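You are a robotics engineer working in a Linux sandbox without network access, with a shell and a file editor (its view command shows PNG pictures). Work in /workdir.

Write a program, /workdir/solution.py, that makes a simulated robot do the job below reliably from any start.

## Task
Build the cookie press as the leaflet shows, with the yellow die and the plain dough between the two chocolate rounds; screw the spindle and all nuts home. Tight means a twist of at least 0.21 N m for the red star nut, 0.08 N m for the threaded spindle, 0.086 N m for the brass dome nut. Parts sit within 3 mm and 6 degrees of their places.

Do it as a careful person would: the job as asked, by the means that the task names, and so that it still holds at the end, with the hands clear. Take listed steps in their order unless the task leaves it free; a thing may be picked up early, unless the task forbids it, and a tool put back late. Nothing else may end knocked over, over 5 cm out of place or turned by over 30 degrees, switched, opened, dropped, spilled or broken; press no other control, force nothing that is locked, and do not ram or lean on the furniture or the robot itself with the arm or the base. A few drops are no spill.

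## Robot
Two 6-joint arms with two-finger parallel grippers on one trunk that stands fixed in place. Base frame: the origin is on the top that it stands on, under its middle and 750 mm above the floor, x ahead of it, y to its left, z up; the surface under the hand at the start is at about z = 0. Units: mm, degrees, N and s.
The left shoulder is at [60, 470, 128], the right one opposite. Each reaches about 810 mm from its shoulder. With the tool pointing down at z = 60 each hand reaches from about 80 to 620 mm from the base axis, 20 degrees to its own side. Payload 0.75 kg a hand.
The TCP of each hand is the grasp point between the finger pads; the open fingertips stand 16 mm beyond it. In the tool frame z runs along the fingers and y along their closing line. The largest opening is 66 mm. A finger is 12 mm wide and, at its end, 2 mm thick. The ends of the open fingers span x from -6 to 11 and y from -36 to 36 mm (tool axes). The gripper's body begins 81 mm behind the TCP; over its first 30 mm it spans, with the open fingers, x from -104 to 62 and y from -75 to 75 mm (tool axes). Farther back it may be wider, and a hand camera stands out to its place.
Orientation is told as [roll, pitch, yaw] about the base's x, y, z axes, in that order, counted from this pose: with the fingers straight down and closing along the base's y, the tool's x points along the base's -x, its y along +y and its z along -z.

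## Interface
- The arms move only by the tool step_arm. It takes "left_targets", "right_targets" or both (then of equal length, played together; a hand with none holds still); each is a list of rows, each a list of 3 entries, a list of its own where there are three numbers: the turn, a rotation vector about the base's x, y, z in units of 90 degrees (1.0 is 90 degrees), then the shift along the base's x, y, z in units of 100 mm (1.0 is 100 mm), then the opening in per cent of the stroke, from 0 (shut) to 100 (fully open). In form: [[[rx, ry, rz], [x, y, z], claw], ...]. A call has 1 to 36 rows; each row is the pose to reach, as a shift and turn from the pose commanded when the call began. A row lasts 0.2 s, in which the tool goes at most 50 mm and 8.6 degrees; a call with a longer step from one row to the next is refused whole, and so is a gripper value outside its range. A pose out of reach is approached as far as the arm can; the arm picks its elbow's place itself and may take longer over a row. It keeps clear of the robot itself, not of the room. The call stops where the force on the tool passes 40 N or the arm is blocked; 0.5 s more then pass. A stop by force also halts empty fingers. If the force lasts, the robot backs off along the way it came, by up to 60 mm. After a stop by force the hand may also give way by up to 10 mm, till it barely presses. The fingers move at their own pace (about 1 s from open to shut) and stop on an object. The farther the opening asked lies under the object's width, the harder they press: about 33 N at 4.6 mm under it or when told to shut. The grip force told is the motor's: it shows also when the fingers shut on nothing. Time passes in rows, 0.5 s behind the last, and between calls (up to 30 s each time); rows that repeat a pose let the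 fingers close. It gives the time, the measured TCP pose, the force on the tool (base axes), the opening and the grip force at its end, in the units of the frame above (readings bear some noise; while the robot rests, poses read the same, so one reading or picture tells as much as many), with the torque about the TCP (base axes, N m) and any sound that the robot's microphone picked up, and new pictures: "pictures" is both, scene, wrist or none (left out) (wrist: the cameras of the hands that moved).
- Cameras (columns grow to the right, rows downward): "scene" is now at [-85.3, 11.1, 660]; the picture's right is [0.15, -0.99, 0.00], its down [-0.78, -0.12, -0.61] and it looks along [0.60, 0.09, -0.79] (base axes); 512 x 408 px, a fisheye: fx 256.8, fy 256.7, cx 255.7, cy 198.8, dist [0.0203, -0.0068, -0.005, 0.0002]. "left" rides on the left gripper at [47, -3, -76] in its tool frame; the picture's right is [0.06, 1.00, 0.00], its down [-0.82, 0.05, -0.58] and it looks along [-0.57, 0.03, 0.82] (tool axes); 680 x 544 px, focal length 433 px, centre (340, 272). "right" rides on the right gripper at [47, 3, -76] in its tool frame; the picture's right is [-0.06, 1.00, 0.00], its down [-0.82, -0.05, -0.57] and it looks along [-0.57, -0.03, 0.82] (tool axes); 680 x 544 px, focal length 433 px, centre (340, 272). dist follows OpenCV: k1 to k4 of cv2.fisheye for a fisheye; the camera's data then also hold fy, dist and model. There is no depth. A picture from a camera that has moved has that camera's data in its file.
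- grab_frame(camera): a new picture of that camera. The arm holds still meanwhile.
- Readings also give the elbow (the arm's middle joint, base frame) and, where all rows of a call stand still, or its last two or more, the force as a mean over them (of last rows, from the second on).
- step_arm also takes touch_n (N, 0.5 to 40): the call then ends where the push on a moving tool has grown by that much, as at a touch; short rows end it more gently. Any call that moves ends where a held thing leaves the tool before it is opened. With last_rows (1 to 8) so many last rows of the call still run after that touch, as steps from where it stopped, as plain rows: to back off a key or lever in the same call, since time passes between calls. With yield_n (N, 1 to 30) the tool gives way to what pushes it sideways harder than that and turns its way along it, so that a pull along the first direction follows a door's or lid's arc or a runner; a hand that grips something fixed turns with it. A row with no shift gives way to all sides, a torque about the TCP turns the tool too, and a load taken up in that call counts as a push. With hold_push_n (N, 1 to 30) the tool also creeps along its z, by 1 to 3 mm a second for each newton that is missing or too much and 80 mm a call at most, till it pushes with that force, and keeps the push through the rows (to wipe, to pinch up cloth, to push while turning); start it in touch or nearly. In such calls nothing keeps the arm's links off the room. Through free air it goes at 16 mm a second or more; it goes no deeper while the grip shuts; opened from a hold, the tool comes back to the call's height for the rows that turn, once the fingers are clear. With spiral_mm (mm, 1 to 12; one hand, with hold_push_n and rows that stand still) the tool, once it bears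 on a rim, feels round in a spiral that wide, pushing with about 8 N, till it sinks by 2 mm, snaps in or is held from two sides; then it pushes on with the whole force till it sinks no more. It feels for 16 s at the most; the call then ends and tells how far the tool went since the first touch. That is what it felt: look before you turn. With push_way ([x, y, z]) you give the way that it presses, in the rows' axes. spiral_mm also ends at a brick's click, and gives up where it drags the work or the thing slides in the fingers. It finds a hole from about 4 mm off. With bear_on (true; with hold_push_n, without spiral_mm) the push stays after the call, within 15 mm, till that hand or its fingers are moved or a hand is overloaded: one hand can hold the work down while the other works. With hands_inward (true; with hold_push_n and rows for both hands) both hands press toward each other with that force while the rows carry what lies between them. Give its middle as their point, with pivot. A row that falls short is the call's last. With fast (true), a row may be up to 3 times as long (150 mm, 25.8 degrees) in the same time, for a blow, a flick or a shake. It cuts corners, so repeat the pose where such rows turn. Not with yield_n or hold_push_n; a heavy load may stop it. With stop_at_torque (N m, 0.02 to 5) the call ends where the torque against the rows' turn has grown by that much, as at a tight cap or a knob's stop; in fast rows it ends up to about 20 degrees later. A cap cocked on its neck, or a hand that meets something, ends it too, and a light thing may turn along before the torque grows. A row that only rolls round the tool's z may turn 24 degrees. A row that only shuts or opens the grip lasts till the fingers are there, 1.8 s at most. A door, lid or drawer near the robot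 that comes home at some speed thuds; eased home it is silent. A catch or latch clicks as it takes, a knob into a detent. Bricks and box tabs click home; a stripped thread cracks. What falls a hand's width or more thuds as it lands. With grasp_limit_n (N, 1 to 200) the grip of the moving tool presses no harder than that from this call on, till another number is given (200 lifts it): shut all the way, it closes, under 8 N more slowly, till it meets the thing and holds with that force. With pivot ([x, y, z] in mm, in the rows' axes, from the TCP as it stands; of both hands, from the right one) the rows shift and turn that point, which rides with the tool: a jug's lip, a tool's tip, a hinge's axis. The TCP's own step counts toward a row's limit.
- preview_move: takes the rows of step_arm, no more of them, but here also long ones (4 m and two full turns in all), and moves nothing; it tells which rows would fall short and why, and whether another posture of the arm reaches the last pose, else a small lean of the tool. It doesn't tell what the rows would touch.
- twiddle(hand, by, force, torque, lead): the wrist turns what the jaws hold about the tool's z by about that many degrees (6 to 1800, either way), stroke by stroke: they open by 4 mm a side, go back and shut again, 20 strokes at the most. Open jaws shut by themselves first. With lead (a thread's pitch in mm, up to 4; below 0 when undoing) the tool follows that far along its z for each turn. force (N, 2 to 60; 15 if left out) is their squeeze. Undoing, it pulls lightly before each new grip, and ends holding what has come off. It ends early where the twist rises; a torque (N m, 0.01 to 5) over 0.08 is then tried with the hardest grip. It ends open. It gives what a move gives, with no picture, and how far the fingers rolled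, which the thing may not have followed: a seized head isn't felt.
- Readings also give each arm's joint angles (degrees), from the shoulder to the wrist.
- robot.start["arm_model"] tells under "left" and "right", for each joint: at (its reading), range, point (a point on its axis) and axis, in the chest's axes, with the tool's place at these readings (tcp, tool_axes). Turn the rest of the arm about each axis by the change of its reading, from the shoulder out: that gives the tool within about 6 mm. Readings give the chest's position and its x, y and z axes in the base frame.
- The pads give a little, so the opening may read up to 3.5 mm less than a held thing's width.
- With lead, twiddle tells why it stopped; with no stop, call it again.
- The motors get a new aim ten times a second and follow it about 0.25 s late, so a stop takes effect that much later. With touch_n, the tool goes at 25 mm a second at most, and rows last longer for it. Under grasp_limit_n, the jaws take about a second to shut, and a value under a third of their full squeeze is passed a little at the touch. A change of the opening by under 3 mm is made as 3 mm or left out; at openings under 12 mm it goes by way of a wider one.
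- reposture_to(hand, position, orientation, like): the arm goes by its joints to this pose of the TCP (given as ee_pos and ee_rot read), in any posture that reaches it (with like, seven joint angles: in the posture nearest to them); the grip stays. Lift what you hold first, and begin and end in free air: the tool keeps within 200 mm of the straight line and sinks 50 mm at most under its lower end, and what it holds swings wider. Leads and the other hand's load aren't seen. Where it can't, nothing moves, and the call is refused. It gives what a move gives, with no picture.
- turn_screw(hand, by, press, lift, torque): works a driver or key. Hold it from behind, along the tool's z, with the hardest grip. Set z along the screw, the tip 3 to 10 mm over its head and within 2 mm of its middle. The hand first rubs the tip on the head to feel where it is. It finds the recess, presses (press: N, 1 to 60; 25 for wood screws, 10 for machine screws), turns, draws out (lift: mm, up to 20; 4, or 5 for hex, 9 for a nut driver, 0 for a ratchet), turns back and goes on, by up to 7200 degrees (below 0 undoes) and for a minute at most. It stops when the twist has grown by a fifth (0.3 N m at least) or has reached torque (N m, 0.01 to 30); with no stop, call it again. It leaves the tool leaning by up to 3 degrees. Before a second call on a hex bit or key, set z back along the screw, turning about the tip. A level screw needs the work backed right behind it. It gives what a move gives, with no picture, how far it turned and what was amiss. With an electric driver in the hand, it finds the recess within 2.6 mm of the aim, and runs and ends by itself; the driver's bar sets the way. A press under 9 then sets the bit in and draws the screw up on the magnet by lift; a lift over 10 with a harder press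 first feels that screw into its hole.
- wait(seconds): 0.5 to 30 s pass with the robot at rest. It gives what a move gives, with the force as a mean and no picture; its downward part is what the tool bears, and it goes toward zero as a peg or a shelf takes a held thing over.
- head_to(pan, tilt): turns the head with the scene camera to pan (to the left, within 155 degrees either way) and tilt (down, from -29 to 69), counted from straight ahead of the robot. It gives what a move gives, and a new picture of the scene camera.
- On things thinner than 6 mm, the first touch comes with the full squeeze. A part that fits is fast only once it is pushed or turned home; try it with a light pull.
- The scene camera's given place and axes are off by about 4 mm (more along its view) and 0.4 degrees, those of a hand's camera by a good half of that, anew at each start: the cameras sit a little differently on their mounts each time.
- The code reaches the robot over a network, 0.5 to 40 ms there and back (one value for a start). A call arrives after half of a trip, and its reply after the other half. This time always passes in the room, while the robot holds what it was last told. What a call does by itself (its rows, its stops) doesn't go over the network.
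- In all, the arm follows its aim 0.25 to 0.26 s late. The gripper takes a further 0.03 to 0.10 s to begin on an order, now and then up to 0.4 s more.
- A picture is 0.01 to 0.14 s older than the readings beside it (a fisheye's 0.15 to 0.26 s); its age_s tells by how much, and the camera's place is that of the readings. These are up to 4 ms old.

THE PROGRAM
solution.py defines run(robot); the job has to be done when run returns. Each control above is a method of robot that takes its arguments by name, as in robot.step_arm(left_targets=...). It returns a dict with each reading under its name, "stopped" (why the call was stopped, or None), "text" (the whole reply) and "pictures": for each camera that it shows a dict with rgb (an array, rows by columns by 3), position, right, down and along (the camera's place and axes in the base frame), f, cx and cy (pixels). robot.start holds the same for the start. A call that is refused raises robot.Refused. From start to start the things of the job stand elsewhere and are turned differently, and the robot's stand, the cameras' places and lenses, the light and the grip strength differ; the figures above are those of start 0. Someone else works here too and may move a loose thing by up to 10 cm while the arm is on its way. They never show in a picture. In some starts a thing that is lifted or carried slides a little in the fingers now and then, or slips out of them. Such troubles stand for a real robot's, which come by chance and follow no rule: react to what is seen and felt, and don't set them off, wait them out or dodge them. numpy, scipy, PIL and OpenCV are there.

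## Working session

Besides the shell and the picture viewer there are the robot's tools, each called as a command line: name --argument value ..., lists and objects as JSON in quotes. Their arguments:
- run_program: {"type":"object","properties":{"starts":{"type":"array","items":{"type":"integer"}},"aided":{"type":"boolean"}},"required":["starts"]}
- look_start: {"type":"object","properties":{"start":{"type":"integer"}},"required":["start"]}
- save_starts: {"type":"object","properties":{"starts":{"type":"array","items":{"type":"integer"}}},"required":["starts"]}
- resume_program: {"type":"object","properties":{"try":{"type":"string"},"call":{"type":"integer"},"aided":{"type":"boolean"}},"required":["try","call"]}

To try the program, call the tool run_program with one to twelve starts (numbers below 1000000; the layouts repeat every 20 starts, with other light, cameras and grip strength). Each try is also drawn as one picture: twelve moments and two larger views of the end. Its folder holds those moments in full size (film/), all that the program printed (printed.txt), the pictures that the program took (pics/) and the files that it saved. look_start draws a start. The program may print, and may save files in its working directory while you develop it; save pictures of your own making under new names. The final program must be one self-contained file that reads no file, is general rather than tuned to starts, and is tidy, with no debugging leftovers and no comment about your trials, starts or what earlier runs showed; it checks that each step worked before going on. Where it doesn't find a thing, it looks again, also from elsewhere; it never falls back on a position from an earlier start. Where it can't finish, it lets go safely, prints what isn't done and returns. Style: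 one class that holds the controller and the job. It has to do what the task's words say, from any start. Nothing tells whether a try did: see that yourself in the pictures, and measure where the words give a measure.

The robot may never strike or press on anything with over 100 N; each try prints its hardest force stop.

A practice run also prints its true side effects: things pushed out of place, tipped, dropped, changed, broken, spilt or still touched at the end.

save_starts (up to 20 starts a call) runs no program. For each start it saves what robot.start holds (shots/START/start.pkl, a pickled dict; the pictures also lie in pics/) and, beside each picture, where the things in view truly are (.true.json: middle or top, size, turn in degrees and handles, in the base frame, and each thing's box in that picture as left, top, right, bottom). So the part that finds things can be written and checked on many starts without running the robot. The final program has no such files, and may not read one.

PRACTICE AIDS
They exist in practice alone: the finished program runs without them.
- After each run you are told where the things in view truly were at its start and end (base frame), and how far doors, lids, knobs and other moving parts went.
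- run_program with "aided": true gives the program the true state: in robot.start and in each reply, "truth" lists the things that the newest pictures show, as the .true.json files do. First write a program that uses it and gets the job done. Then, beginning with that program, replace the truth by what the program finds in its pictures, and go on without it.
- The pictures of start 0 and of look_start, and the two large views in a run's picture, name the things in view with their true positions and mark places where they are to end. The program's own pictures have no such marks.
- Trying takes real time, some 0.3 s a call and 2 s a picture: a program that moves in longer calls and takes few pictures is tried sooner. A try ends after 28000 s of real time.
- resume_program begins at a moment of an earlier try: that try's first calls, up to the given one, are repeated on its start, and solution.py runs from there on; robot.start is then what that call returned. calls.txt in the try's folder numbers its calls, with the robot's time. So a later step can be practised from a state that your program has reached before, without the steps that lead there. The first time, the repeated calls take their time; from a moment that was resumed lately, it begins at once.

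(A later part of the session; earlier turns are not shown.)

resume_program --try "009_start7" --call 286

```text
start 7: the program ran to its end; ended at 529 s after 37 calls; force stops 0; side effects: pr dough0 is still touched; picture: runs/011_start7/film.png
truly, at the start (base frame, mm): cookie press base middle [266.0, 104.0, 101.0], turned 117.0 degrees; drip dish middle [250.0, -73.0, 18.0], turned -87.0 degrees; cradle plate middle [265.0, 392.0, 15.0], turned -90.0 degrees; brass die cup middle [328.0, -69.0, 25.0], turned -87.0 degrees; yellow flower die middle [257.0, -217.0, 15.0], turned -87.0 degrees; clear press barrel middle [410.0, -36.0, 50.0], turned 133.0 degrees; chocolate dough round middle [331.0, -141.0, 21.0], turned -87.0 degrees; plain dough round middle [335.0, -213.0, 21.0], turned -87.0 degrees; chocolate dough round middle [338.0, -285.0, 21.0], turned -87.0 degrees; white piston middle [425.0, -139.0, 23.0], turned 15.0 degrees; spacer tube middle [430.0, 450.0, 65.0], turned -90.0 degrees; spacer tube middle [430.0, 395.0, 65.0], turned -90.0 degrees; press bridge middle [343.0, 392.0, 20.0], turned -90.0 degrees; black hand grip middle [420.0, 267.0, 16.0], turned -90.0 degrees; red star nut middle [260.0, 263.0, 19.0], turned -90.0 degrees; red star nut middle [322.0, 263.0, 19.0], turned -90.0 degrees
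truly, at the end (base frame, mm): cookie press base middle [162.0, 60.0, 101.0], turned -179.0 degrees; cradle plate middle [162.0, 59.0, 57.0], turned 1.0 degrees; brass die cup middle [161.0, 58.0, 67.0], turned -105.0 degrees; yellow flower die middle [162.0, 58.0, 70.0], turned -90.0 degrees; clear press barrel middle [161.0, 59.0, 114.0], turned 120.0 degrees; chocolate dough round middle [333.0, -142.0, 21.0], turned -87.0 degrees; plain dough round middle [335.0, -213.0, 21.0], turned -87.0 degrees; chocolate dough round middle [338.0, -285.0, 21.0], turned -87.0 degrees; white piston middle [425.0, -139.0, 23.0], turned 15.0 degrees; spacer tube middle [430.0, 450.0, 65.0], turned -90.0 degrees; spacer tube middle [430.0, 395.0, 65.0], turned -90.0 degrees; press bridge middle [343.0, 392.0, 20.0], turned -90.0 degrees; black hand grip middle [420.0, 267.0, 16.0], turned -90.0 degrees; red star nut middle [260.0, 263.0, 19.0], turned -90.0 degrees; red star nut middle [322.0, 263.0, 19.0], turned -90.0 degrees; threaded spindle middle [430.0, 330.0, 53.0], turned -90.0 degrees
lution.py", line 1660, in steps
    s.fetch_base() if k<0 else s.fit_part(LEAFLET[k])
                               ~~~~~~~~~~^^^^^^^^^^^^
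  File "solution.py", line 1584, in fit_part
    arm = self.bring(thing, step)
  File "solution.py", line 1470, in bring
    self.lift(plan, thing)
    ~~~~~~~~~^^^^^^^^^^^^^
  File "solution.py", line 1475, in lift
    self.grip(plan.arm, thing, plan.pick)
    ~~~~~~~~~^^^^^^^^^^^^^^^^^^^^^^^^^^^^
  File "solution.py", line 1390, in grip
    raise Setback(f"the grip on the {thing.name} failed")
<run_path>.Setback: the grip on the chocolate dough 1 failed
```

run_program --starts '[0,1,2,3,4,5,6,8,9,14]'

```text
start 0: the program did not end by itself; ended at 56 s after 33 calls; force stops 0; side effects: none; picture: runs/012_start0/film.png
truly, at the start (base frame, mm): cookie press base middle [383.0, 96.0, 101.0], turned -152.0 degrees; drip dish middle [311.0, -70.0, 18.0], turned -90.0 degrees; cradle plate middle [307.0, 380.0, 15.0], turned 87.0 degrees; brass die cup middle [389.0, -71.0, 25.0], turned -90.0 degrees; yellow flower die middle [310.0, -214.0, 15.0], turned -90.0 degrees; clear press barrel middle [466.0, -147.0, 50.0], turned -128.0 degrees; chocolate dough round middle [376.0, -156.0, 21.0], turned -68.0 degrees; plain dough round middle [388.0, -215.0, 21.0], turned -90.0 degrees; chocolate dough round middle [387.0, -287.0, 21.0], turned -90.0 degrees; white piston middle [441.0, -218.0, 23.0], turned 93.0 degrees; spacer tube middle [480.0, 450.0, 65.0], turned -90.0 degrees; spacer tube middle [480.0, 395.0, 65.0], turned -90.0 degrees; press bridge middle [393.0, 392.0, 20.0], turned -90.0 degrees; black hand grip middle [470.0, 267.0, 16.0], turned -90.0 degrees; red star nut middle [310.0, 263.0, 19.0], turned -90.0 degrees; red star nut middle [404.0, 257.0, 19.0], turned -146.0 degrees
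truly, at the end (base frame, mm): cookie press base middle [383.0, 96.0, 101.0], turned -152.0 degrees; drip dish middle [311.0, -70.0, 18.0], turned -90.0 degrees; cradle plate middle [307.0, 380.0, 15.0], turned 87.0 degrees; brass die cup middle [389.0, -71.0, 25.0], turned -90.0 degrees; yellow flower die middle [310.0, -214.0, 15.0], turned -90.0 degrees; clear press barrel middle [466.0, -147.0, 50.0], turned -128.0 degrees; chocolate dough round middle [376.0, -156.0, 21.0], turned -68.0 degrees; plain dough round middle [388.0, -215.0, 21.0], turned -90.0 degrees; chocolate dough round middle [387.0, -287.0, 21.0], turned -90.0 degrees; white piston middle [441.0, -218.0, 23.0], turned 93.0 degrees; spacer tube middle [480.0, 450.0, 65.0], turned -90.0 degrees; press bridge middle [393.0, 392.0, 20.0], turned -90.0 degrees; black hand grip middle [470.0, 267.0, 16.0], turned -90.0 degrees; red star nut middle [310.0, 263.0, 19.0], turned -90.0 degrees; red star nut middle [404.0, 257.0, 19.0], turned -146.0 degrees; threaded spindle middle [398.0, 506.0, 12.0], turned 124.0 degrees

start 1: the program did not end by itself; ended at 67 s after 37 calls; force stops 0; side effects: none; picture: runs/012_start1/film.png
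truly, at the start (base frame, mm): cookie press base middle [418.0, 47.0, 101.0], turned -101.0 degrees; drip dish middle [317.0, -117.0, 18.0], turned -90.0 degrees; cradle plate middle [307.0, 366.0, 15.0], turned 85.0 degrees; brass die cup middle [468.0, -196.0, 25.0], turned 168.0 degrees; yellow flower die middle [317.0, -261.0, 15.0], turned -90.0 degrees; clear press barrel middle [473.0, -117.0, 50.0], turned -90.0 degrees; chocolate dough round middle [395.0, -189.0, 21.0], turned -90.0 degrees; plain dough round middle [376.0, -258.0, 21.0], turned 110.0 degrees; chocolate dough round middle [395.0, -333.0, 21.0], turned -90.0 degrees; white piston middle [473.0, -261.0, 23.0], turned -90.0 degrees; spacer tube middle [480.0, 400.0, 65.0], turned -90.0 degrees; spacer tube middle [480.0, 345.0, 65.0], turned -90.0 degrees; press bridge middle [393.0, 342.0, 20.0], turned -90.0 degrees; black hand grip middle [419.0, 484.0, 6.0], turned 83.0 degrees; red star nut middle [329.0, 219.0, 19.0], turned 54.0 degrees; red star nut middle [442.0, 365.0, 19.0], turned -87.0 degrees
truly, at the end (base frame, mm): cookie press base middle [418.0, 47.0, 101.0], turned -101.0 degrees; drip dish middle [317.0, -117.0, 18.0], turned -90.0 degrees; cradle plate middle [307.0, 366.0, 15.0], turned 85.0 degrees; brass die cup middle [468.0, -196.0, 25.0], turned 168.0 degrees; yellow flower die middle [317.0, -261.0, 15.0], turned -90.0 degrees; clear press barrel middle [473.0, -117.0, 50.0], turned -90.0 degrees; chocolate dough round middle [395.0, -189.0, 21.0], turned -90.0 degrees; plain dough round middle [376.0, -258.0, 21.0], turned 110.0 degrees; chocolate dough round middle [395.0, -333.0, 21.0], turned -90.0 degrees; white piston middle [473.0, -261.0, 23.0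], turned -90.0 degrees; spacer tube middle [480.0, 400.0, 65.0], turned -90.0 degrees; spacer tube middle [480.0, 345.0, 65.0], turned -90.0 degrees; press bridge middle [393.0, 342.0, 20.0], turned -90.0 degrees; black hand grip middle [419.0, 484.0, 6.0], turned 83.0 degrees; red star nut middle [329.0, 219.0, 19.0], turned 54.0 degrees; red star nut middle [442.0, 365.0, 19.0], turned -87.0 degrees

start 2: the program ran to its end; ended at 402 s after 264 calls; force stops 0; side effects: pr dish is still touched; picture: runs/012_start2/film.png
truly, at the start (base frame, mm): cookie press base middle [337.0, 51.0, 101.0], turned -12.0 degrees; drip dish middle [317.0, -117.0, 18.0], turned -90.0 degrees; cradle plate middle [292.0, 382.0, 15.0], turned 84.0 degrees; brass die cup middle [394.0, -91.0, 25.0], turned 92.0 degrees; yellow flower die middle [307.0, -260.0, 15.0], turned -168.0 degrees; clear press barrel middle [473.0, -117.0, 50.0], turned -90.0 degrees; chocolate dough round middle [395.0, -189.0, 21.0], turned -90.0 degrees; plain dough round middle [411.0, -279.0, 21.0], turned -113.0 degrees; chocolate dough round middle [395.0, -333.0, 21.0], turned -90.0 degrees; white piston middle [523.0, -210.0, 19.0], turned -64.0 degrees; spacer tube middle [480.0, 400.0, 65.0], turned -90.0 degrees; spacer tube middle [480.0, 345.0, 65.0], turned -90.0 degrees; press bridge middle [389.0, 393.0, 20.0], turned 79.0 degrees; black hand grip middle [462.0, 194.0, 16.0], turned 151.0 degrees; red star nut middle [310.0, 213.0, 19.0], turned -90.0 degrees; red star nut middle [470.0, 443.0, 11.0], turned 85.0 degrees
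truly, at the end (base frame, mm): cookie press base middle [165.0, 38.0, 101.0], turned 4.0 degrees; drip dish middle [166.0, 39.0, 40.0], turned -41.0 degrees; cradle plate middle [292.0, 382.0, 15.0], turned 84.0 degrees; brass die cup middle [394.0, -91.0, 25.0], turned 92.0 degrees; yellow flower die middle [307.0, -260.0, 15.0], turned -168.0 degrees; clear press barrel middle [473.0, -117.0, 50.0], turned -90.0 degrees; chocolate dough round middle [395.0, -189.0, 21.0], turned -90.0 degrees; plain dough round middle [411.0, -279.0, 21.0], turned -113.0 degrees; chocolate dough round middle [395.0, -333.0, 21.0], turned -90.0 degrees; white piston middle [523.0, -210.0, 19.0], turned -64.0 degrees; spacer tube middle [480.0, 400.0, 65.0], turned -90.0 degrees; spacer tube middle [480.0, 345.0, 65.0], turned -90.0 degrees; press bridge middle [389.0, 393.0, 20.0], turned 79.0 degrees; black hand grip middle [462.0, 194.0, 16.0], turned 151.0 degrees; red star nut middle [310.0, 213.0, 19.0], turned -90.0 degrees; red star nut middle [470.0, 443.0, 11.0], turned 85.0 degrees
T)
         ~~~~^^^^^^^
  File "solution.py", line 1670, in main
    steps(s,-1,3)
    ~~~~~^^^^^^^^
  File "solution.py", line 1660, in steps
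    s.fetch_base() if k<0 else s.fit_part(LEAFLET[k])
                               ~~~~~~~~~~^^^^^^^^^^^^
  File "solution.py", line 1584, in fit_part
    arm = self.bring(thing, step)
  File "solution.py", line 1471, in bring
    self.set_in(plan.arm, step, plan.place)
    ~~~~~~~~~~~^^^^^^^^^^^^^^^^^^^^^^^^^^^^
  File "solution.py", line 1460, in set_in
    raise Setback(f"the {step.part} does not go in")
<run_path>.Setback: the dish does not go in

start 3: the program ran to its end; ended at 550 s after 376 calls; force stops 0; side effects: pr wheel is still touched; picture: runs/012_start3/film.png
truly, at the start (base frame, mm): cookie press base middle [395.0, 88.0, 101.0], turned 94.0 degrees; drip dish middle [267.0, -67.0, 18.0], turned -90.0 degrees; cradle plate middle [245.0, 389.0, 15.0], turned -85.0 degrees; brass die cup middle [345.0, -67.0, 25.0], turned -90.0 degrees; yellow flower die middle [267.0, -211.0, 15.0], turned -90.0 degrees; clear press barrel middle [421.0, -119.0, 50.0], turned 112.0 degrees; chocolate dough round middle [345.0, -139.0, 21.0], turned -90.0 degrees; plain dough round middle [362.0, -226.0, 21.0], turned 25.0 degrees; chocolate dough round middle [345.0, -283.0, 21.0], turned -90.0 degrees; white piston middle [454.0, -207.0, 23.0], turned -69.0 degrees; spacer tube middle [405.0, 460.0, 65.0], turned -85.0 degrees; spacer tube middle [409.0, 405.0, 65.0], turned -85.0 degrees; press bridge middle [323.0, 395.0, 20.0], turned -85.0 degrees; black hand grip middle [410.0, 277.0, 16.0], turned -85.0 degrees; red star nut middle [250.0, 260.0, 19.0], turned -85.0 degrees; red star nut middle [312.0, 265.0, 19.0], turned -85.0 degrees
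truly, at the end (base frame, mm): cookie press base middle [163.0, 65.0, 101.0], turned 163.0 degrees; drip dish middle [265.0, -73.0, 18.0], turned -89.0 degrees; cradle plate middle [246.0, 388.0, 15.0], turned -85.0 degrees; brass die cup middle [343.0, -71.0, 25.0], turned -89.0 degrees; yellow flower die middle [268.0, -216.0, 15.0], turned -89.0 degrees; clear press barrel middle [420.0, -122.0, 50.0], turned 114.0 degrees; chocolate dough round middle [344.0, -143.0, 21.0], turned -89.0 degrees; plain dough round middle [363.0, -230.0, 21.0], turned 27.0 degrees; chocolate dough round middle [347.0, -287.0, 21.0], turned -89.0 degrees; white piston middle [454.0, -209.0, 23.0], turned -67.0 degrees; spacer tube middle [406.0, 460.0, 65.0], turned -85.0 degrees; spacer tube middle [411.0, 405.0, 65.0], turned -85.0 degrees; press bridge middle [324.0, 395.0, 20.0], turned -85.0 degrees; black hand grip middle [166.0, 59.0, 37.0], turned -71.0 degrees; red star nut middle [314.0, 265.0, 19.0], turned -85.0 degrees; threaded spindle middle [377.0, 355.0, 22.0], turned 5.0 degrees
T)
         ~~~~^^^^^^^
  File "solution.py", line 1670, in main
    steps(s,-1,3)
    ~~~~~^^^^^^^^
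  File "solution.py", line 1660, in steps
    s.fetch_base() if k<0 else s.fit_part(LEAFLET[k])
                               ~~~~~~~~~~^^^^^^^^^^^^
  File "solution.py", line 1584, in fit_part
    arm = self.bring(thing, step)
  File "solution.py", line 1471, in bring
    self.set_in(plan.arm, step, plan.place)
    ~~~~~~~~~~~^^^^^^^^^^^^^^^^^^^^^^^^^^^^
  File "solution.py", line 1460, in set_in
    raise Setback(f"the {step.part} does not go in")
<run_path>.Setback: the dish does not go in

start 4: the program did not end by itself; ended at 64 s after 35 calls; force stops 0; side effects: none; picture: runs/012_start4/film.png
truly, at the start (base frame, mm): cookie press base middle [293.0, 198.0, 101.0], turned -179.0 degrees; drip dish middle [267.0, -17.0, 18.0], turned -90.0 degrees; cradle plate middle [265.0, 442.0, 15.0], turned -90.0 degrees; brass die cup middle [345.0, -17.0, 25.0], turned -90.0 degrees; yellow flower die middle [267.0, -161.0, 15.0], turned -90.0 degrees; clear press barrel middle [423.0, -17.0, 50.0], turned -90.0 degrees; chocolate dough round middle [345.0, -89.0, 21.0], turned -90.0 degrees; plain dough round middle [345.0, -161.0, 21.0], turned -90.0 degrees; chocolate dough round middle [345.0, -233.0, 21.0], turned -90.0 degrees; white piston middle [422.0, -204.0, 23.0], turned -179.0 degrees; spacer tube middle [430.0, 500.0, 65.0], turned -90.0 degrees; spacer tube middle [430.0, 445.0, 65.0], turned -90.0 degrees; press bridge middle [343.0, 442.0, 20.0], turned -90.0 degrees; black hand grip middle [420.0, 317.0, 16.0], turned -90.0 degrees; red star nut middle [351.0, 569.0, 9.0], turned -177.0 degrees; red star nut middle [438.0, 542.0, 11.0], turned -149.0 degrees
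truly, at the end (base frame, mm): cookie press base middle [293.0, 198.0, 101.0], turned -179.0 degrees; drip dish middle [267.0, -17.0, 18.0], turned -90.0 degrees; cradle plate middle [265.0, 442.0, 15.0], turned -90.0 degrees; brass die cup middle [345.0, -17.0, 25.0], turned -90.0 degrees; yellow flower die middle [267.0, -161.0, 15.0], turned -90.0 degrees; clear press barrel middle [423.0, -17.0, 50.0], turned -90.0 degrees; chocolate dough round middle [345.0, -89.0, 21.0], turned -90.0 degrees; plain dough round middle [345.0, -161.0, 21.0], turned -90.0 degrees; chocolate dough round middle [345.0, -233.0, 21.0], turned -90.0 degrees; white piston middle [422.0, -204.0, 23.0], turned -179.0 degrees; spacer tube middle [430.0, 500.0, 65.0], turned -90.0 degrees; spacer tube middle [430.0, 445.0, 65.0], turned -90.0 degrees; press bridge middle [343.0, 442.0, 20.0], turned -90.0 degrees; black hand grip middle [420.0, 317.0, 16.0], turned -90.0 degrees; red star nut middle [351.0, 569.0, 9.0], turned -177.0 degrees; red star nut middle [438.0, 542.0, 11.0], turned -149.0 degrees

start 5: the program ran to its end; ended at 410 s after 244 calls; force stops 0; side effects: none; picture: runs/012_start5/film.png
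truly, at the start (base frame, mm): cookie press base middle [395.0, 142.0, 101.0], turned -91.0 degrees; drip dish middle [238.0, 9.0, 18.0], turned 180.0 degrees; cradle plate middle [242.0, 525.0, 14.0], turned 127.0 degrees; brass die cup middle [345.0, -17.0, 25.0], turned -90.0 degrees; yellow flower die middle [267.0, -161.0, 15.0], turned -90.0 degrees; clear press barrel middle [423.0, -17.0, 50.0], turned -90.0 degrees; chocolate dough round middle [345.0, -89.0, 21.0], turned -90.0 degrees; plain dough round middle [360.0, -152.0, 21.0], turned 89.0 degrees; chocolate dough round middle [354.0, -221.0, 21.0], turned 83.0 degrees; white piston middle [426.0, -112.0, 23.0], turned -83.0 degrees; spacer tube middle [430.0, 500.0, 65.0], turned -90.0 degrees; spacer tube middle [430.0, 445.0, 65.0], turned -90.0 degrees; press bridge middle [343.0, 442.0, 20.0], turned -90.0 degrees; black hand grip middle [420.0, 317.0, 16.0], turned -90.0 degrees; red star nut middle [258.0, 333.0, 19.0], turned -173.0 degrees; red star nut middle [320.0, 329.0, 19.0], turned 132.0 degrees
truly, at the end (base frame, mm): cookie press base middle [178.0, 63.0, 101.0], turned -40.0 degrees; drip dish middle [200.0, -72.0, 8.0], turned -156.0 degrees; cradle plate middle [177.0, 64.0, 57.0], turned -40.0 degrees; brass die cup middle [352.0, -37.0, 25.0], turned -88.0 degrees; yellow flower die middle [280.0, -182.0, 15.0], turned -88.0 degrees; clear press barrel middle [429.0, -34.0, 50.0], turned -88.0 degrees; chocolate dough round middle [355.0, -110.0, 21.0], turned -87.0 degrees; plain dough round middle [373.0, -173.0, 21.0], turned 92.0 degrees; white piston middle [436.0, -129.0, 23.0], turned -79.0 degrees; spacer tube middle [430.0, 500.0, 65.0], turned -90.0 degrees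; spacer tube middle [430.0, 445.0, 65.0], turned -90.0 degrees; press bridge middle [343.0, 442.0, 20.0], turned -90.0 degrees; black hand grip middle [177.0, 63.0, 20.0], turned -140.0 degrees; red star nut middle [258.0, 333.0, 19.0], turned -173.0 degrees; red star nut middle [320.0, 329.0, 19.0], turned 132.0 degrees; threaded spindle middle [289.0, 400.0, 22.0], turned 178.0 degrees
ile "solution.py", line 1660, in steps
    s.fetch_base() if k<0 else s.fit_part(LEAFLET[k])
                               ~~~~~~~~~~^^^^^^^^^^^^
  File "solution.py", line 1584, in fit_part
    arm = self.bring(thing, step)
  File "solution.py", line 1470, in bring
    self.lift(plan, thing)
    ~~~~~~~~~^^^^^^^^^^^^^
  File "solution.py", line 1475, in lift
    self.grip(plan.arm, thing, plan.pick)
    ~~~~~~~~~^^^^^^^^^^^^^^^^^^^^^^^^^^^^
  File "solution.py", line 1381, in grip
    raise Setback(f"the {thing.name} is no longer there")
<run_path>.Setback: the yellow die is no longer there

start 6: the program ran to its end; ended at 178 s after 83 calls; force stops 0; side effects: none; picture: runs/012_start6/film.png
truly, at the start (base frame, mm): cookie press base middle [347.0, 13.0, 101.0], turned 15.0 degrees; drip dish middle [267.0, -167.0, 18.0], turned -90.0 degrees; cradle plate middle [265.0, 292.0, 15.0], turned -90.0 degrees; brass die cup middle [345.0, -167.0, 25.0], turned -90.0 degrees; yellow flower die middle [267.0, -311.0, 15.0], turned -90.0 degrees; clear press barrel middle [426.0, -143.0, 50.0], turned -154.0 degrees; chocolate dough round middle [345.0, -239.0, 21.0], turned -90.0 degrees; plain dough round middle [345.0, -311.0, 21.0], turned -90.0 degrees; chocolate dough round middle [365.0, -367.0, 21.0], turned 66.0 degrees; white piston middle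 [443.0, -255.0, 23.0], turned 177.0 degrees; spacer tube middle [430.0, 350.0, 65.0], turned -90.0 degrees; spacer tube middle [430.0, 295.0, 65.0], turned -90.0 degrees; press bridge middle [343.0, 292.0, 20.0], turned -90.0 degrees; black hand grip middle [414.0, 186.0, 16.0], turned -59.0 degrees; red star nut middle [259.0, 142.0, 19.0], turned -115.0 degrees; red star nut middle [280.0, 404.0, 9.0], turned 120.0 degrees
truly, at the end (base frame, mm): cookie press base middle [158.0, 63.0, 101.0], turned -8.0 degrees; drip dish middle [268.0, -166.0, 18.0], turned -90.0 degrees; cradle plate middle [265.0, 292.0, 15.0], turned -90.0 degrees; brass die cup middle [345.0, -167.0, 25.0], turned -90.0 degrees; yellow flower die middle [267.0, -311.0, 15.0], turned -90.0 degrees; clear press barrel middle [426.0, -143.0, 50.0], turned -154.0 degrees; chocolate dough round middle [345.0, -239.0, 21.0], turned -90.0 degrees; plain dough round middle [345.0, -311.0, 21.0], turned -90.0 degrees; chocolate dough round middle [365.0, -367.0, 21.0], turned 66.0 degrees; spacer tube middle [430.0, 350.0, 65.0], turned -90.0 degrees; spacer tube middle [430.0, 295.0, 65.0], turned -90.0 degrees; press bridge middle [343.0, 292.0, 20.0], turned -90.0 degrees; black hand grip middle [414.0, 186.0, 16.0], turned -59.0 degrees; red star nut middle [259.0, 142.0, 19.0], turned -115.0 degrees; red star nut middle [280.0, 404.0, 9.0], turned 120.0 degrees; threaded spindle middle [453.0, 414.0, 12.0], turned 54.0 degrees
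(plan, thing)
    ~~~~~~~~~^^^^^^^^^^^^^
  File "solution.py", line 1476, in lift
    self.glide(plan.arm, moved(plan.arm.tool, Z * thing.grasp.lift), 14)
    ~~~~~~~~~~^^^^^^^^^^^^^^^^^^^^^^^^^^^^^^^^^^^^^^^^^^^^^^^^^^^^^^^^^^
  File "solution.py", line 1082, in glide
    self.play((arm, paced(arm.hand, path, speed)), **options)
    ~~~~~~~~~^^^^^^^^^^^^^^^^^^^^^^^^^^^^^^^^^^^^^^^^^^^^^^^^
  File "solution.py", line 1070, in play
    raise Setback(self.reply["stopped"])
<run_path>.Setback: stopped in row 5 (right hand): the held thing left the tool; the commanded pose is now the measured one

start 8: the program ran to its end; ended at 409 s after 237 calls; force stops 0; side effects: none; picture: runs/012_start8/film.png
truly, at the start (base frame, mm): cookie press base middle [357.0, -47.0, 101.0], turned -179.0 degrees; drip dish middle [304.0, -215.0, 18.0], turned -88.0 degrees; cradle plate middle [315.0, 242.0, 15.0], turned -90.0 degrees; brass die cup middle [382.0, -212.0, 25.0], turned -88.0 degrees; yellow flower die middle [309.0, -359.0, 15.0], turned -88.0 degrees; clear press barrel middle [460.0, -209.0, 50.0], turned -88.0 degrees; chocolate dough round middle [385.0, -284.0, 21.0], turned -88.0 degrees; plain dough round middle [387.0, -356.0, 21.0], turned -88.0 degrees; chocolate dough round middle [390.0, -428.0, 21.0], turned -88.0 degrees; white piston middle [446.0, -283.0, 23.0], turned 31.0 degrees; spacer tube middle [480.0, 300.0, 65.0], turned -90.0 degrees; spacer tube middle [480.0, 245.0, 65.0], turned -90.0 degrees; press bridge middle [393.0, 242.0, 20.0], turned -90.0 degrees; black hand grip middle [452.0, 111.0, 16.0], turned -11.0 degrees; red star nut middle [310.0, 113.0, 19.0], turned -90.0 degrees; red star nut middle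 [375.0, 96.0, 19.0], turned -22.0 degrees
truly, at the end (base frame, mm): cookie press base middle [161.0, 53.0, 101.0], turned 142.0 degrees; drip dish middle [162.0, 52.0, 22.0], turned 0.0 degrees; cradle plate middle [162.0, 52.0, 57.0], turned -37.0 degrees; brass die cup middle [380.0, -212.0, 25.0], turned -84.0 degrees; yellow flower die middle [381.0, -213.0, 28.0], turned -61.0 degrees; clear press barrel middle [460.0, -209.0, 50.0], turned -88.0 degrees; chocolate dough round middle [385.0, -284.0, 21.0], turned -88.0 degrees; plain dough round middle [387.0, -356.0, 21.0], turned -88.0 degrees; chocolate dough round middle [390.0, -428.0, 21.0], turned -88.0 degrees; white piston middle [446.0, -283.0, 23.0], turned 31.0 degrees; spacer tube middle [480.0, 300.0, 65.0], turned -90.0 degrees; spacer tube middle [480.0, 245.0, 65.0], turned -90.0 degrees; press bridge middle [393.0, 242.0, 20.0], turned -90.0 degrees; black hand grip middle [452.0, 111.0, 16.0], turned -12.0 degrees; red star nut middle [310.0, 113.0, 19.0], turned -90.0 degrees; red star nut middle [375.0, 96.0, 19.0], turned -23.0 degrees
(plan, thing)
    ~~~~~~~~~^^^^^^^^^^^^^
  File "solution.py", line 1476, in lift
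    self.glide(plan.arm, moved(plan.arm.tool, Z * thing.grasp.lift), 14)
    ~~~~~~~~~~^^^^^^^^^^^^^^^^^^^^^^^^^^^^^^^^^^^^^^^^^^^^^^^^^^^^^^^^^^
  File "solution.py", line 1082, in glide
    self.play((arm, paced(arm.hand, path, speed)), **options)
    ~~~~~~~~~^^^^^^^^^^^^^^^^^^^^^^^^^^^^^^^^^^^^^^^^^^^^^^^^
  File "solution.py", line 1070, in play
    raise Setback(self.reply["stopped"])
<run_path>.Setback: stopped in row 5 (right hand): the held thing left the tool; the commanded pose is now the measured one

start 9: the program ran to its end; ended at 315 s after 210 calls; force stops 0; side effects: pr dish is still touched; picture: runs/012_start9/film.png
truly, at the start (base frame, mm): cookie press base middle [355.0, 6.0, 101.0], turned 9.0 degrees; drip dish middle [314.0, -144.0, 18.0], turned -120.0 degrees; cradle plate middle [315.0, 292.0, 15.0], turned -90.0 degrees; brass die cup middle [395.0, -167.0, 25.0], turned -90.0 degrees; yellow flower die middle [317.0, -311.0, 15.0], turned -90.0 degrees; clear press barrel middle [478.0, -196.0, 50.0], turned 166.0 degrees; chocolate dough round middle [378.0, -241.0, 21.0], turned -117.0 degrees; plain dough round middle [395.0, -311.0, 21.0], turned -90.0 degrees; chocolate dough round middle [395.0, -383.0, 21.0], turned -90.0 degrees; white piston middle [518.0, -322.0, 20.0], turned -143.0 degrees; spacer tube middle [480.0, 350.0, 65.0], turned -90.0 degrees; spacer tube middle [480.0, 295.0, 65.0], turned -90.0 degrees; press bridge middle [393.0, 292.0, 20.0], turned -90.0 degrees; black hand grip middle [470.0, 167.0, 16.0], turned -90.0 degrees; red star nut middle [310.0, 163.0, 19.0], turned -90.0 degrees; red star nut middle [383.0, 175.0, 19.0], turned -34.0 degrees
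truly, at the end (base frame, mm): cookie press base middle [169.0, 68.0, 101.0], turned -15.0 degrees; drip dish middle [169.0, 67.0, 36.0], turned -25.0 degrees; cradle plate middle [315.0, 292.0, 15.0], turned -90.0 degrees; brass die cup middle [395.0, -167.0, 25.0], turned -90.0 degrees; clear press barrel middle [478.0, -196.0, 50.0], turned 166.0 degrees; chocolate dough round middle [378.0, -241.0, 21.0], turned -117.0 degrees; plain dough round middle [395.0, -311.0, 21.0], turned -90.0 degrees; chocolate dough round middle [395.0, -383.0, 21.0], turned -90.0 degrees; white piston middle [518.0, -322.0, 20.0], turned -143.0 degrees; spacer tube middle [480.0, 350.0, 65.0], turned -90.0 degrees; spacer tube middle [480.0, 295.0, 65.0], turned -90.0 degrees; press bridge middle [393.0, 292.0, 20.0], turned -90.0 degrees; black hand grip middle [470.0, 167.0, 16.0], turned -90.0 degrees; red star nut middle [310.0, 163.0, 19.0], turned -90.0 degrees; red star nut middle [383.0, 175.0, 19.0], turned -34.0 degrees; threaded spindle middle [426.0, 419.0, 12.0], turned 84.0 degrees
T)
         ~~~~^^^^^^^
  File "solution.py", line 1670, in main
    steps(s,-1,3)
    ~~~~~^^^^^^^^
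  File "solution.py", line 1660, in steps
    s.fetch_base() if k<0 else s.fit_part(LEAFLET[k])
                               ~~~~~~~~~~^^^^^^^^^^^^
  File "solution.py", line 1584, in fit_part
    arm = self.bring(thing, step)
  File "solution.py", line 1471, in bring
    self.set_in(plan.arm, step, plan.place)
    ~~~~~~~~~~~^^^^^^^^^^^^^^^^^^^^^^^^^^^^
  File "solution.py", line 1460, in set_in
    raise Setback(f"the {step.part} does not go in")
<run_path>.Setback: the dish does not go in

start 14: the program did not end by itself; ended at 68 s after 37 calls; force stops 0; side effects: none; picture: runs/012_start14/film.png
truly, at the start (base frame, mm): cookie press base middle [263.0, -20.0, 101.0], turned -169.0 degrees; drip dish middle [261.0, -168.0, 18.0], turned -90.0 degrees; cradle plate middle [249.0, 306.0, 15.0], turned 104.0 degrees; brass die cup middle [339.0, -168.0, 25.0], turned -90.0 degrees; yellow flower die middle [260.0, -312.0, 15.0], turned -90.0 degrees; clear press barrel middle [414.0, -215.0, 50.0], turned 41.0 degrees; chocolate dough round middle [328.0, -238.0, 21.0], turned -53.0 degrees; plain dough round middle [338.0, -312.0, 21.0], turned -90.0 degrees; chocolate dough round middle [322.0, -378.0, 21.0], turned -154.0 degrees; white piston middle [460.0, -374.0, 20.0], turned 48.0 degrees; spacer tube middle [430.0, 350.0, 65.0], turned -90.0 degrees; spacer tube middle [430.0, 295.0, 65.0], turned -90.0 degrees; press bridge middle [343.0, 292.0, 20.0], turned -90.0 degrees; black hand grip middle [396.0, 155.0, 16.0], turned 32.0 degrees; red star nut middle [260.0, 163.0, 19.0], turned -90.0 degrees; red star nut middle [311.0, 157.0, 19.0], turned -86.0 degrees
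truly, at the end (base frame, mm): cookie press base middle [263.0, -20.0, 101.0], turned -169.0 degrees; drip dish middle [261.0, -168.0, 18.0], turned -90.0 degrees; cradle plate middle [249.0, 306.0, 15.0], turned 104.0 degrees; brass die cup middle [339.0, -168.0, 25.0], turned -90.0 degrees; yellow flower die middle [260.0, -312.0, 15.0], turned -90.0 degrees; clear press barrel middle [414.0, -215.0, 50.0], turned 41.0 degrees; chocolate dough round middle [328.0, -238.0, 21.0], turned -53.0 degrees; plain dough round middle [338.0, -312.0, 21.0], turned -90.0 degrees; chocolate dough round middle [322.0, -378.0, 21.0], turned -154.0 degrees; white piston middle [460.0, -374.0, 20.0], turned 48.0 degrees; spacer tube middle [430.0, 350.0, 65.0], turned -90.0 degrees; spacer tube middle [430.0, 295.0, 65.0], turned -90.0 degrees; press bridge middle [343.0, 292.0, 20.0], turned -90.0 degrees; black hand grip middle [396.0, 155.0, 16.0], turned 32.0 degrees; red star nut middle [260.0, 163.0, 19.0], turned -90.0 degrees; red star nut middle [311.0, 157.0, 19.0], turned -86.0 degrees
```

```bash
cd /workdir && ls -l --time-style=full-iso runs/01[12]*/log.txt | cut -c30-
```

```text
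0 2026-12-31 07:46:13.600686167 +0000 runs/011_start7/log.txt
0 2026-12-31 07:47:04.604688319 +0000 runs/012_start0/log.txt
0 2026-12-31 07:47:04.640688320 +0000 runs/012_start1/log.txt
0 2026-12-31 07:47:16.968688840 +0000 runs/012_start14/log.txt
9 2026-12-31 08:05:04.992733888 +0000 runs/012_start2/log.txt
2 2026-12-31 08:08:12.608741801 +0000 runs/012_start3/log.txt
0 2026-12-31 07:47:04.560688317 +0000 runs/012_start4/log.txt
4 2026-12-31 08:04:50.756733287 +0000 runs/012_start5/log.txt
4 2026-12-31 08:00:39.872722705 +0000 runs/012_start6/log.txt
2 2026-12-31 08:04:53.248733392 +0000 runs/012_start8/log.txt
0 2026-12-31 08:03:52.508730830 +0000 runs/012_start9/log.txt
```

```bash
cd /workdir
cat runs/012_start0/printed.txt | tail -5; dmesg 2>/dev/null | tail -3; cat /sys/fs/cgroup/memory.events /sys/fs/cgroup/memory.peak /sys/fs/cgroup/memory.max 2>/dev/null; free -m; grep -v "settle" runs/011_start7/log.txt | cut -c1-150 | head -40
```

```text
               total        used        free      shared  buff/cache   available
Mem:            3984         346        3471          13         388        3638
Swap:              0           0           0
[0 0s] STATE 4 call 0
[0 0s]   option left -20 0.55 0.76 [-54.  42. -34.  -4.  61.   7.] [-74.   1.  17.  -7.  51.  18.]
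[0 0s]   option left 20 0.81 0.61 [-58.  43. -35.   9.  64. 149.] [-67.  17.  -5. -20.  84. -65.]
[0 0s]   option left -30 0.47 0.65 [-54.  35. -19.  -6.  43.   9.] [-72.  -4.  26. -14.  38.  24.]
[0 0s]   option left 30 0.73 0.93 [ -48.   39.  -25.  -25.   54. -128.] [ -69.   -3.   26.  -23.   41. -137.]
[0 0s]   option right -10 0.49 0.62 [ 51.  37. -28.  -1.  71.   7.] [ 82.  34. -35.  -8.  85.  51.]
[0 0s]   option right 10 0.72 0.9 [ 48.  38. -29.   7.  74. 137.] [ 75.  38. -40.  10.  91. 104.]
[0 0s]   option right -20 0.44 0.81 [ 52.  30. -14.  -3.  54.   8.] [ 77.  24. -16.   5.  63. -16.]
[0 0s]   option right 20 0.68 0.83 [  57.   36.  -23.  -18.   67. -117.] [ 87.  37. -38. -20.  90. -95.]
[0 0s] travel right 18 2 [ 51.  34. -31.  -1.  77.   7.]
[2 478s] fit barrel 0.65 [ 0.15 -0.31 -0.02  0.04 -0.03  0.  ] [410.78 -33.17   9.27]
[4 481s]   feel [  3.05   3.37 -16.46   0.25  -0.24   0.28] 0.0 [0.3, 0.8, 2.8] 58.6
[5 481s]   feel [ 1.57  2.63 -8.78  0.04 -0.03  0.18] 0.0 [-0.3, 0.2, 2.0] 58.6
[6 482s]   feel [ 0.2   1.41 -0.04  0.25 -0.24  0.18] 0.0 [-2.6, -1.5, 2.0] 58.6
[8 485s] gripped barrel 44.2 12.7
[9 487s] travel right 18 2 [ 82.  35. -41.  -8.  90.  50.]
[11 491s] fit barrel 0.73 [ 0.39 -0.27  0.1  -0.05 -0.17  0.02] [169.4   62.87 106.95]
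[11 491s] travel right 18 1 [ 83.  41. -50.  -8.  94.  51.]
[13 494s] fit barrel 0.67 [ 0.17  0.28  0.13  0.15 -0.08 -0.01] [149.68  82.68  84.93]
[13 494s] travel right 18 2 [ 80.  29. -30.  -7.  85.  49.]
[15 497s] fit barrel 0.66 [ 0.27 -0.02  0.06  0.1  -0.26  0.02] [171.72  39.55  85.23]
[15 497s] fit cup 0.8 [-0.41 -0.32 -0.23  0.02  0.01  0.  ] [161.09  60.21  50.89]
[15 497s] travel right 18 2 [ 81.  34. -38.  -7.  87.  50.]
[19 503s]   feel [ 0.34  1.63 -4.66  0.39  0.14 -0.05] 0.0 [0.7, 3.3, 2.8] 44.2
[20 504s]   feel [ 0.16  1.54 -1.66  0.47  0.19 -0.14] 0.0 [-0.3, 3.9, 1.8] 44.2
[21 504s]   feel [ 0.52  1.33 -0.26  0.39  0.14 -0.05] 0.0 [1.0, 2.4, 1.9] 44.2
[22 505s]   feel [-0.55 -0.92 -0.16 -0.21  0.35 -0.12] 0.0 [1.4, 7.4, 6.9] 44.2
[22 505s] set in barrel 0 left 0.2 depth 7.8
[26 510s] travel right 18 2 [ 72.  11.   4.  18.  49. -36.]
[28 516s] fit barrel 0.8 [0.55 0.62 0.3  0.44 0.07 0.09] [161.52  61.01  73.19]
[28 516s] seated barrel [0.55 0.62 0.3  0.42 0.09 5.35]
[28 516s] STATE 5 call 28
[28 516s]   option left -30 0.81 0.72 [-64.  51. -39.  -8.  47.  15.] [-80.   1.  30.  16.  30. -29.]
[28 516s]   option left 30 0.95 0.94 [ -61.   52.  -41.  -19.   52. -144.] [-63.  25.  -5. -27.  84. -54.]
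[28 516s]   option left -40 0.68 0.87 [-60.  48. -29. -31.  38.  48.] [-62.   3.  32. -53.  38.  88.]
[28 516s]   option left 40 0.84 1.04 [ -60.   47.  -27.  -32.   37. -130.] [-61.   3.  32. -53.  38. -90.]
[28 516s]   option right -10 0.49 0.79 [51. 17. 17. -1. 47.  7.] [ 78.  32. -22.   2.  70.  -9.]
[28 516s]   option right 10 0.49 1.08 [50. 29. -3.  1. 75.  4.] [  82.   33.  -24.   -7.   74. -133.]
[28 516s]   option right -20 0.56 0.7 [51. 12. 26. -4. 33.  9.] [ 78.  25.  -9.   4.  54. -11.]
[28 516s]   option right 20 0.52 1.05 [ 49.  36. -14.   2.  88.   4.] [ 73.  28. -12.  16.  61. 131.]
```

```bash
cd /workdir && for n in 2 3 5 6 8 9; do echo == $n; grep -E "search (dish|hand grip|base)|\] base|stroke|level" runs/012_start$n/log.txt | cut -c1-140; done
```

```text
== 2
[38 92s] search base 0.88 (array([339.74,  56.83,  98.98]), np.float64(0.0))
[38 92s] search hand grip 0.78 (array([462.11, 201.52,  14.88]), np.float64(0.0))
[38 92s] search dish 0.92 (array([ 320.76, -111.31,   16.57]), np.float64(0.0))
[38 92s] level [-0.06 -0.03 -0.7 ] [-1.13  0.56  0.02  0.47 -0.19  0.16 -0.31  0.15 -0.71 -0.26 -0.18 -0.4  -0.02  0.93 -0.65 -0.21  0.14  0
[38 92s] base [339.6   56.82  -1.02] 168.41245035538606 87.30492275469919
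[38 92s] stroke 13 right [  53.   37.    1.   83.   51. -116.] [-168.23  -24.45    0.  ] [172.44  50.71  -0.98] -175.08147327663232
[82 167s] search base 0.87 (array([164.57,  37.26, 100.83]), np.float64(0.0))
[82 167s] base [164.5   37.24  -0.17] 1.9332998832327977 18.76513298606114
[82 167s] stroke 6 left [-50.  46. -21. -47.  98. 130.] [-5.63 49.68  0.  ] [167.46  56.99  -0.17] 30.096140055851148
[102 210s] search base 0.84 (array([163.06,  70.27, 100.35]), np.float64(0.0))
[102 210s] base [162.94  70.26  -0.65] 19.600043293450508 14.30050134533744
[102 210s] stroke 5 left [-47.  37.  -5. -46.  94. 137.] [  5.71 -39.59   0.  ] [165.04  55.66  -0.65] -3.148385139956018
[123 248s] search base 0.84 (array([166.07,  43.2 , 100.94]), np.float64(0.0))
[123 248s] base [166.02  43.2   -0.06] 4.521746290552553 12.812461619127715
== 3
[38 90s] search base 0.87 (array([397.14,  85.43,  98.72]), np.float64(0.0))
[38 90s] search hand grip 0.82 (array([413.72, 273.94,  13.67]), np.float64(0.0))
[38 90s] search dish 0.93 (array([414.04, 273.87,   9.67]), np.float64(0.0))
[38 90s] level [-0.25 -0.12  0.06] [-0.96  0.6   0.62  0.42 -0.6  -0.18 -0.54 -0.35  4.85 -0.17  0.2  -0.74  0.17  0.27  0.39  0.94 -0.48 -0
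[38 90s] base [396.77  85.28  -0.76] 93.45437655892475 119.52502399131852
[38 90s] stroke 74 left [-24.  19.  28. -83.  49. 126.] [-270.21  -73.41    0.  ] [186.17  84.06  -0.79] -172.54256030647315
[85 168s] search base 0.86 (array([182.29,  83.88, 100.57]), np.float64(0.0))
[85 168s] base [182.26  83.89  -0.43] -3.3203049519499643 29.193108093637107
[85 168s] stroke 10 right [  56.   54.  -38.   54.   82. -107.] [-42.1  -68.03   0.  ] [160.75  59.28  -0.42] -47.42101565763662
[109 216s] search base 0.77 (array([148.01,  39.47, 100.39]), np.float64(0.0))
[109 216s] base [148.04  39.42  -0.61] 150.53574299019286 18.624564447013718
[109 216s] stroke 7 right [  55.   38.   -7.   55.   76. -121.] [29.67 52.15  0.  ] [169.55  56.3   -0.6 ] -176.60346448891
[133 256s] search base 0.86 (array([174.05,  70.38, 100.51]), np.float64(0.0))
[133 256s] base [174.1   70.39  -0.49] 170.0763497146287 15.089818626245737
[133 256s] stroke 7 right [  55.   49.  -27.   54.   79. -111.] [-26.72 -42.26   0.  ] [159.8   56.27  -0.5 ] 142.26192007583208
[161 299s] search base 0.87 (array([158.83,  42.21, 100.24]), np.float64(0.0))
[161 299s] base [158.87  42.24  -0.76] 152.61316747644074 14.1008136287039
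[161 299s] stroke 11 right [  54.   41.  -12.   53.   79. -120.] [11.04 38.45  0.  ] [162.94  56.42  -0.76] 175.36221911759017
[184 337s] search base 0.87 (array([170.19,  64.62, 100.29]), np.float64(0.0))
[184 337s] base [170.25  64.64  -0.71] 165.9025919713518 9.031712359716023
== 5
[38 83s] search base 0.89 (array([390.45, 145.21, 102.65]), np.float64(0.0))
[38 83s] search hand grip 0.81 (array([415.08, 320.19,  18.23]), np.float64(0.0))
[38 83s] search dish 0.95 (array([414.84, 320.24,  17.38]), np.float64(0.0))
[38 83s] level [ 0.37 -0.05  0.11] [-0.74 -0.23  0.38  0.09  0.08 -0.18  0.01 -4.29 -0.45 -0.43 -0.46  0.36  0.39  0.03  0.91 -0.68 -1.91  0
[38 83s] base [390.9  145.12  -0.73] 89.51625688831612 143.87535428627095
[38 83s] stroke 121 left [-17.  14.  38. -87.  44. 128.] [-223.26  -88.07    0.  ] [231.69 129.03  -0.74] -172.82992478792391
[87 163s] search base 0.88 (array([221.98, 124.92, 100.9 ]), np.float64(0.0))
[87 163s] base [221.95 124.9   -0.1 ] 170.96546440703543 74.55485571457282
[87 163s] stroke 22 right [  55.   48.  -25.   59.   57. -101.] [-125.49 -114.68    0.  ] [166.74  63.78  -0.1 ] 83.65552276146994
[122 218s] search base 0.85 (array([128.5 ,  54.92, 100.64]), np.float64(0.0))
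[122 218s] base [128.5   54.95  -0.36] 114.75222017892025 18.278115558632106
[122 218s] stroke 8 right [  63.   19.   28.   85.   39. -129.] [63.1 30.3  0. ] [161.58  56.57  -0.36] 152.60829346585322
[153 263s] search base 0.87 (array([172.92,  64.76, 100.62]), np.float64(0.0))
[153 263s] base [172.94  64.78  -0.38] 141.02564537673072 9.638396194640087
== 6
[38 86s] search base 0.87 (array([346.31,  18.73,  99.51]), np.float64(0.0))
[38 86s] search hand grip 0.77 (array([411.19, 191.59,  14.44]), np.float64(0.0))
[38 86s] search dish 0.93 (array([ 267.01, -162.78,   17.45]), np.float64(0.0))
[38 86s] level [ 0.05 -0.23 -1.2 ] [-0.97  0.67 -0.28  0.23 -0.49 -0.18  0.1   0.06 -0.47 -0.52  0.01 -0.01  0.69  0.07  0.55  0.73 -0.02 -2
[38 86s] base [346.43  18.24  -0.9 ] 15.521335110260216 98.26245380498136
[38 86s] stroke 10 left [-47.  28.  13. -79.  46. 115.] [-188.23   67.61    0.  ] [158.27  51.82  -0.89] -15.305568215443621
[74 154s] search base 0.75 (array([154.62,  64.66, 100.17]), np.float64(0.0))
[74 154s] base [154.64  64.69  -0.83] 170.67706067774486 10.113292703084037
== 8
[38 90s] search base 0.89 (array([358.07, -45.31,  99.9 ]), np.float64(0.0))
[38 90s] search hand grip 0.79 (array([451.97, 113.21,  15.51]), np.float64(0.0))
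[38 90s] search dish 0.94 (array([ 306.82, -214.67,   17.28]), np.float64(0.0))
[38 90s] level [ 0.26  0.11 -1.47] [-1.35  0.48  0.3   0.3  -1.46 -0.17 -0.24  0.35 -0.34 -0.57 -0.28 -0.47  0.47 -0.23  0.36  0.62 -0.58 -0
[38 90s] base [358.33 -45.09  -1.36] 1.9178188649210557 152.98947722438288
[38 90s] stroke 8 left [-51.  41. -13. -59.  62. 108.] [-187.    133.91    0.  ] [161.56  52.63  -1.29] -32.13547676539179
[85 167s] search base 0.87 (array([165.35,  70.7 , 100.07]), np.float64(0.0))
[85 167s] base [165.29  70.67  -0.93] 155.5000459505739 14.675625058700032
[85 167s] stroke 8 right [  53.   49.  -27.   55.   87. -115.] [-12.74 -27.16   0.  ] [162.9   59.43  -0.93] 138.43617793135047
[104 208s] search base 0.86 (array([162.42,  51.59, 100.87]), np.float64(0.0))
[104 208s] base [162.24  51.56  -0.13] 143.1514749126108 6.904377381596987
== 9
[38 88s] search base 0.87 (array([353.86,   6.59, 100.83]), np.float64(0.0))
[38 88s] search hand grip 0.78 (array([469.41, 168.12,  16.79]), np.float64(0.0))
[38 88s] search dish 0.94 (array([ 313.24, -143.35,   17.98]), np.float64(0.0))
[38 88s] level [ 0.39 -0.07 -1.62] [-0.93  0.22 -0.21  0.5   0.02  0.27  0.46  0.04 -0.77 -0.19  0.06 -0.65  0.61  0.16  0.46 -0.27 -1.82 -0
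[38 88s] base [354.29   6.64  -0.94] 9.443461342342967 106.74468481354997
[38 88s] stroke 8 left [-47.  30.   9. -74.  50. 113.] [-184.62   76.91    0.  ] [167.2   52.64  -0.88] -18.5964472038545
[73 155s] search base 0.86 (array([169.15,  67.28, 101.23]), np.float64(0.0))
[73 155s] base [168.99  67.34   0.23] 165.5220187831369 11.51601972958364
```

```bash
cd /workdir && grep "gripped choc" runs/011_start7/log.txt; grep -v "settle\|option" runs/012_start2/log.txt | awk '/^\[8[3-9] |^\[9[0-9] /' | cut -c1-130; echo; grep -v "settle\|option\|travel" runs/012_start9/log.txt | awk '/STATE 0/,/set in dish 1/' | cut -c1-130;  grep "set in" runs/012_start[2389]/log.txt | cut -c15-90 | awk '{printf "%s %s %s %s|", substr($1,1,1),$5,$(NF-2),$NF}'
```

```text
[37 529s] gripped chocolate dough 1 30.2 0.1
[83 182s] travel left 18 1 [-47.  48. -31. -47. 106. 127.]
[85 189s] fit base 0.81 [-1.53  0.9   0.34  0.08  0.06  0.46] [162.96  38.14   0.17]
[87 192s]   feel [-8.11 -1.02 -4.52 -0.34 -0.29  0.09] 0.0 [6.7, -7.3, -2.3] 31.8
[88 192s]   feel [-1.05 -0.92 -0.64  0.16 -0.09 -0.06] 0.0 [7.7, -8.8, -3.8] 31.8
[89 193s]   feel [ 0.6  -0.26 -0.33  0.16  0.01  0.15] 0.0 [7.3, -6.7, -2.4] 31.8
[90 195s] gripped base 17.5 31.9
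[91 196s]   feel [-5.65 41.37 -0.05  0.24  0.26 -0.44] 3.0 [8.5, -15.8, 0.0] 17.5
[92 196s]   feel [-4.12 29.43  0.26  0.13  0.28 -0.29] 2.2 [8.0, -14.0, 0.1] 17.8
[93 197s]   feel [-1.26 17.87  0.45  0.08 -0.11  0.26] 1.6 [8.3, -12.9, 0.1] 17.5
[94 198s]   feel [ 0.67  5.25  0.36 -0.19 -0.09  0.24] 0.1 [7.3, -14.0, -1.0] 17.5
[95 198s]   feel [ 1.19 -0.33  0.33 -0.35 -0.12  0.12] 0.0 [7.7, -14.0, -0.3] 17.5
[98 202s] travel left 18 1 [-46.  28. -15. -30.  92. 122.]

[73 155s] STATE 0 call 73
[76 172s] fit dish 0.86 [ 0.21  0.3  -0.42  0.   -0.01  0.  ] [ 313.53 -143.07    9.  ]
[78 175s]   feel [  0.51   1.   -14.16  -0.04  -0.05  -0.12] 0.0 [0.4, 0.5, 1.7] 66.0
[79 175s]   feel [ 0.94 -0.2  -6.28 -0.03 -0.04 -0.32] 0.0 [1.3, -0.1, 2.2] 66.0
[80 176s]   feel [0.44 0.24 0.01 0.15 0.05 0.19] 0.0 [1.1, 0.1, 1.9] 66.0
[81 178s] gripped dish 56.9 32.9
[85 197s] fit dish 0.68 [-0.15 -0.57  0.73 -0.69  0.19  0.  ] [170.83  64.11  21.66]
[87 202s] fit dish 0.69 [-0.16 -0.26  0.33  0.11  0.05 -0.  ] [137.69  39.79 125.62]
[89 206s] fit dish 0.7 [ 0.07 -0.03 -0.25  0.01 -0.3   0.  ] [177.31  71.38  54.04]
[89 206s] fit base 0.85 [-1.16 -0.07 -0.28 -0.    0.01 -0.28] [167.84  67.27  -0.05]
[102 217s]   feel [-0.46 -0.26 -5.3  -0.    0.23  0.3 ] 2.4 [2.4, 11.4, -1.5] 56.9
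[103 218s]   feel [-0.47 -0.3  -4.09 -0.14  0.26  0.3 ] 3.2 [1.6, 11.9, -1.6] 56.9
[103 218s] set in dish 0 left 4.1 depth -1.6
[106 220s] fit dish 0.72 [-0.08 -0.03  0.03  0.39  0.27  0.01] [168.24  68.68  28.26]
[108 225s] fit dish 0.75 [-0.09  0.1   0.45 -0.12 -0.17 -0.  ] [131.38  44.96 141.76]
[110 229s] fit dish 0.71 [ 0.07  0.15 -0.37  0.14 -0.04 -0.  ] [177.04  73.09  50.73]
[110 229s] fit base 0.85 [-0.13  0.08 -0.02  0.06  0.04 -0.04] [167.71  67.35  -0.07]
[116 236s]   feel [-0.05 -0.76 -4.05 -0.16  0.09  0.09] 1.5 [-0.9, -6.6, 0.1] 56.9
[117 236s]   feel [-0.87 -1.34 -2.15 -0.08  0.15 -0.21] 1.6 [-0.7, -0.2, 1.9] 56.9
[118 237s]   feel [-0.86 -1.29 -1.65 -0.25  0.4  -0.31] 2.8 [1.1, 2.8, 4.9] 56.9
[119 238s]   feel [-0.86 -1.23 -1.64 -0.38  0.43 -0.1 ] 4.0 [3.3, 10.5, 9.3] 56.9
[119 238s] set in dish 1 left 1.6 depth 0.9
2 dish 3.7 -1.2|2 dish 3.6 -1.1|2 dish 3.7 -1.2|2 dish 3.6 -1.1|2 dish 3.6 -1.1|2 dish 4.0 -1.5|2 dish 3.8 -1.3|2 dish 4.2 -1.7|3 dish 2.2 0.3|3 dish 1.7 0.8|3 dish 3.2 -0.7|3 dish 3.1 -0.6|3 dish 2.6 -0.1|3 dish 3.2 -0.7|3 dish 2.4 0.1|3 dish 2.4 0.1|8 dish -0.1 2.6|8 cradle 145.3 4.7|8 cradle 38.0 112.0|8 yellow 14.8 2.2|9 dish 4.1 -1.6|9 dish 1.6 0.9|9 dish 1.7 0.8|9 dish 2.4 0.1|9 dish 2.3 0.2|9 dish 2.6 -0.1|9 dish 2.6 -0.1|9 dish 4.2 -1.7|
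```

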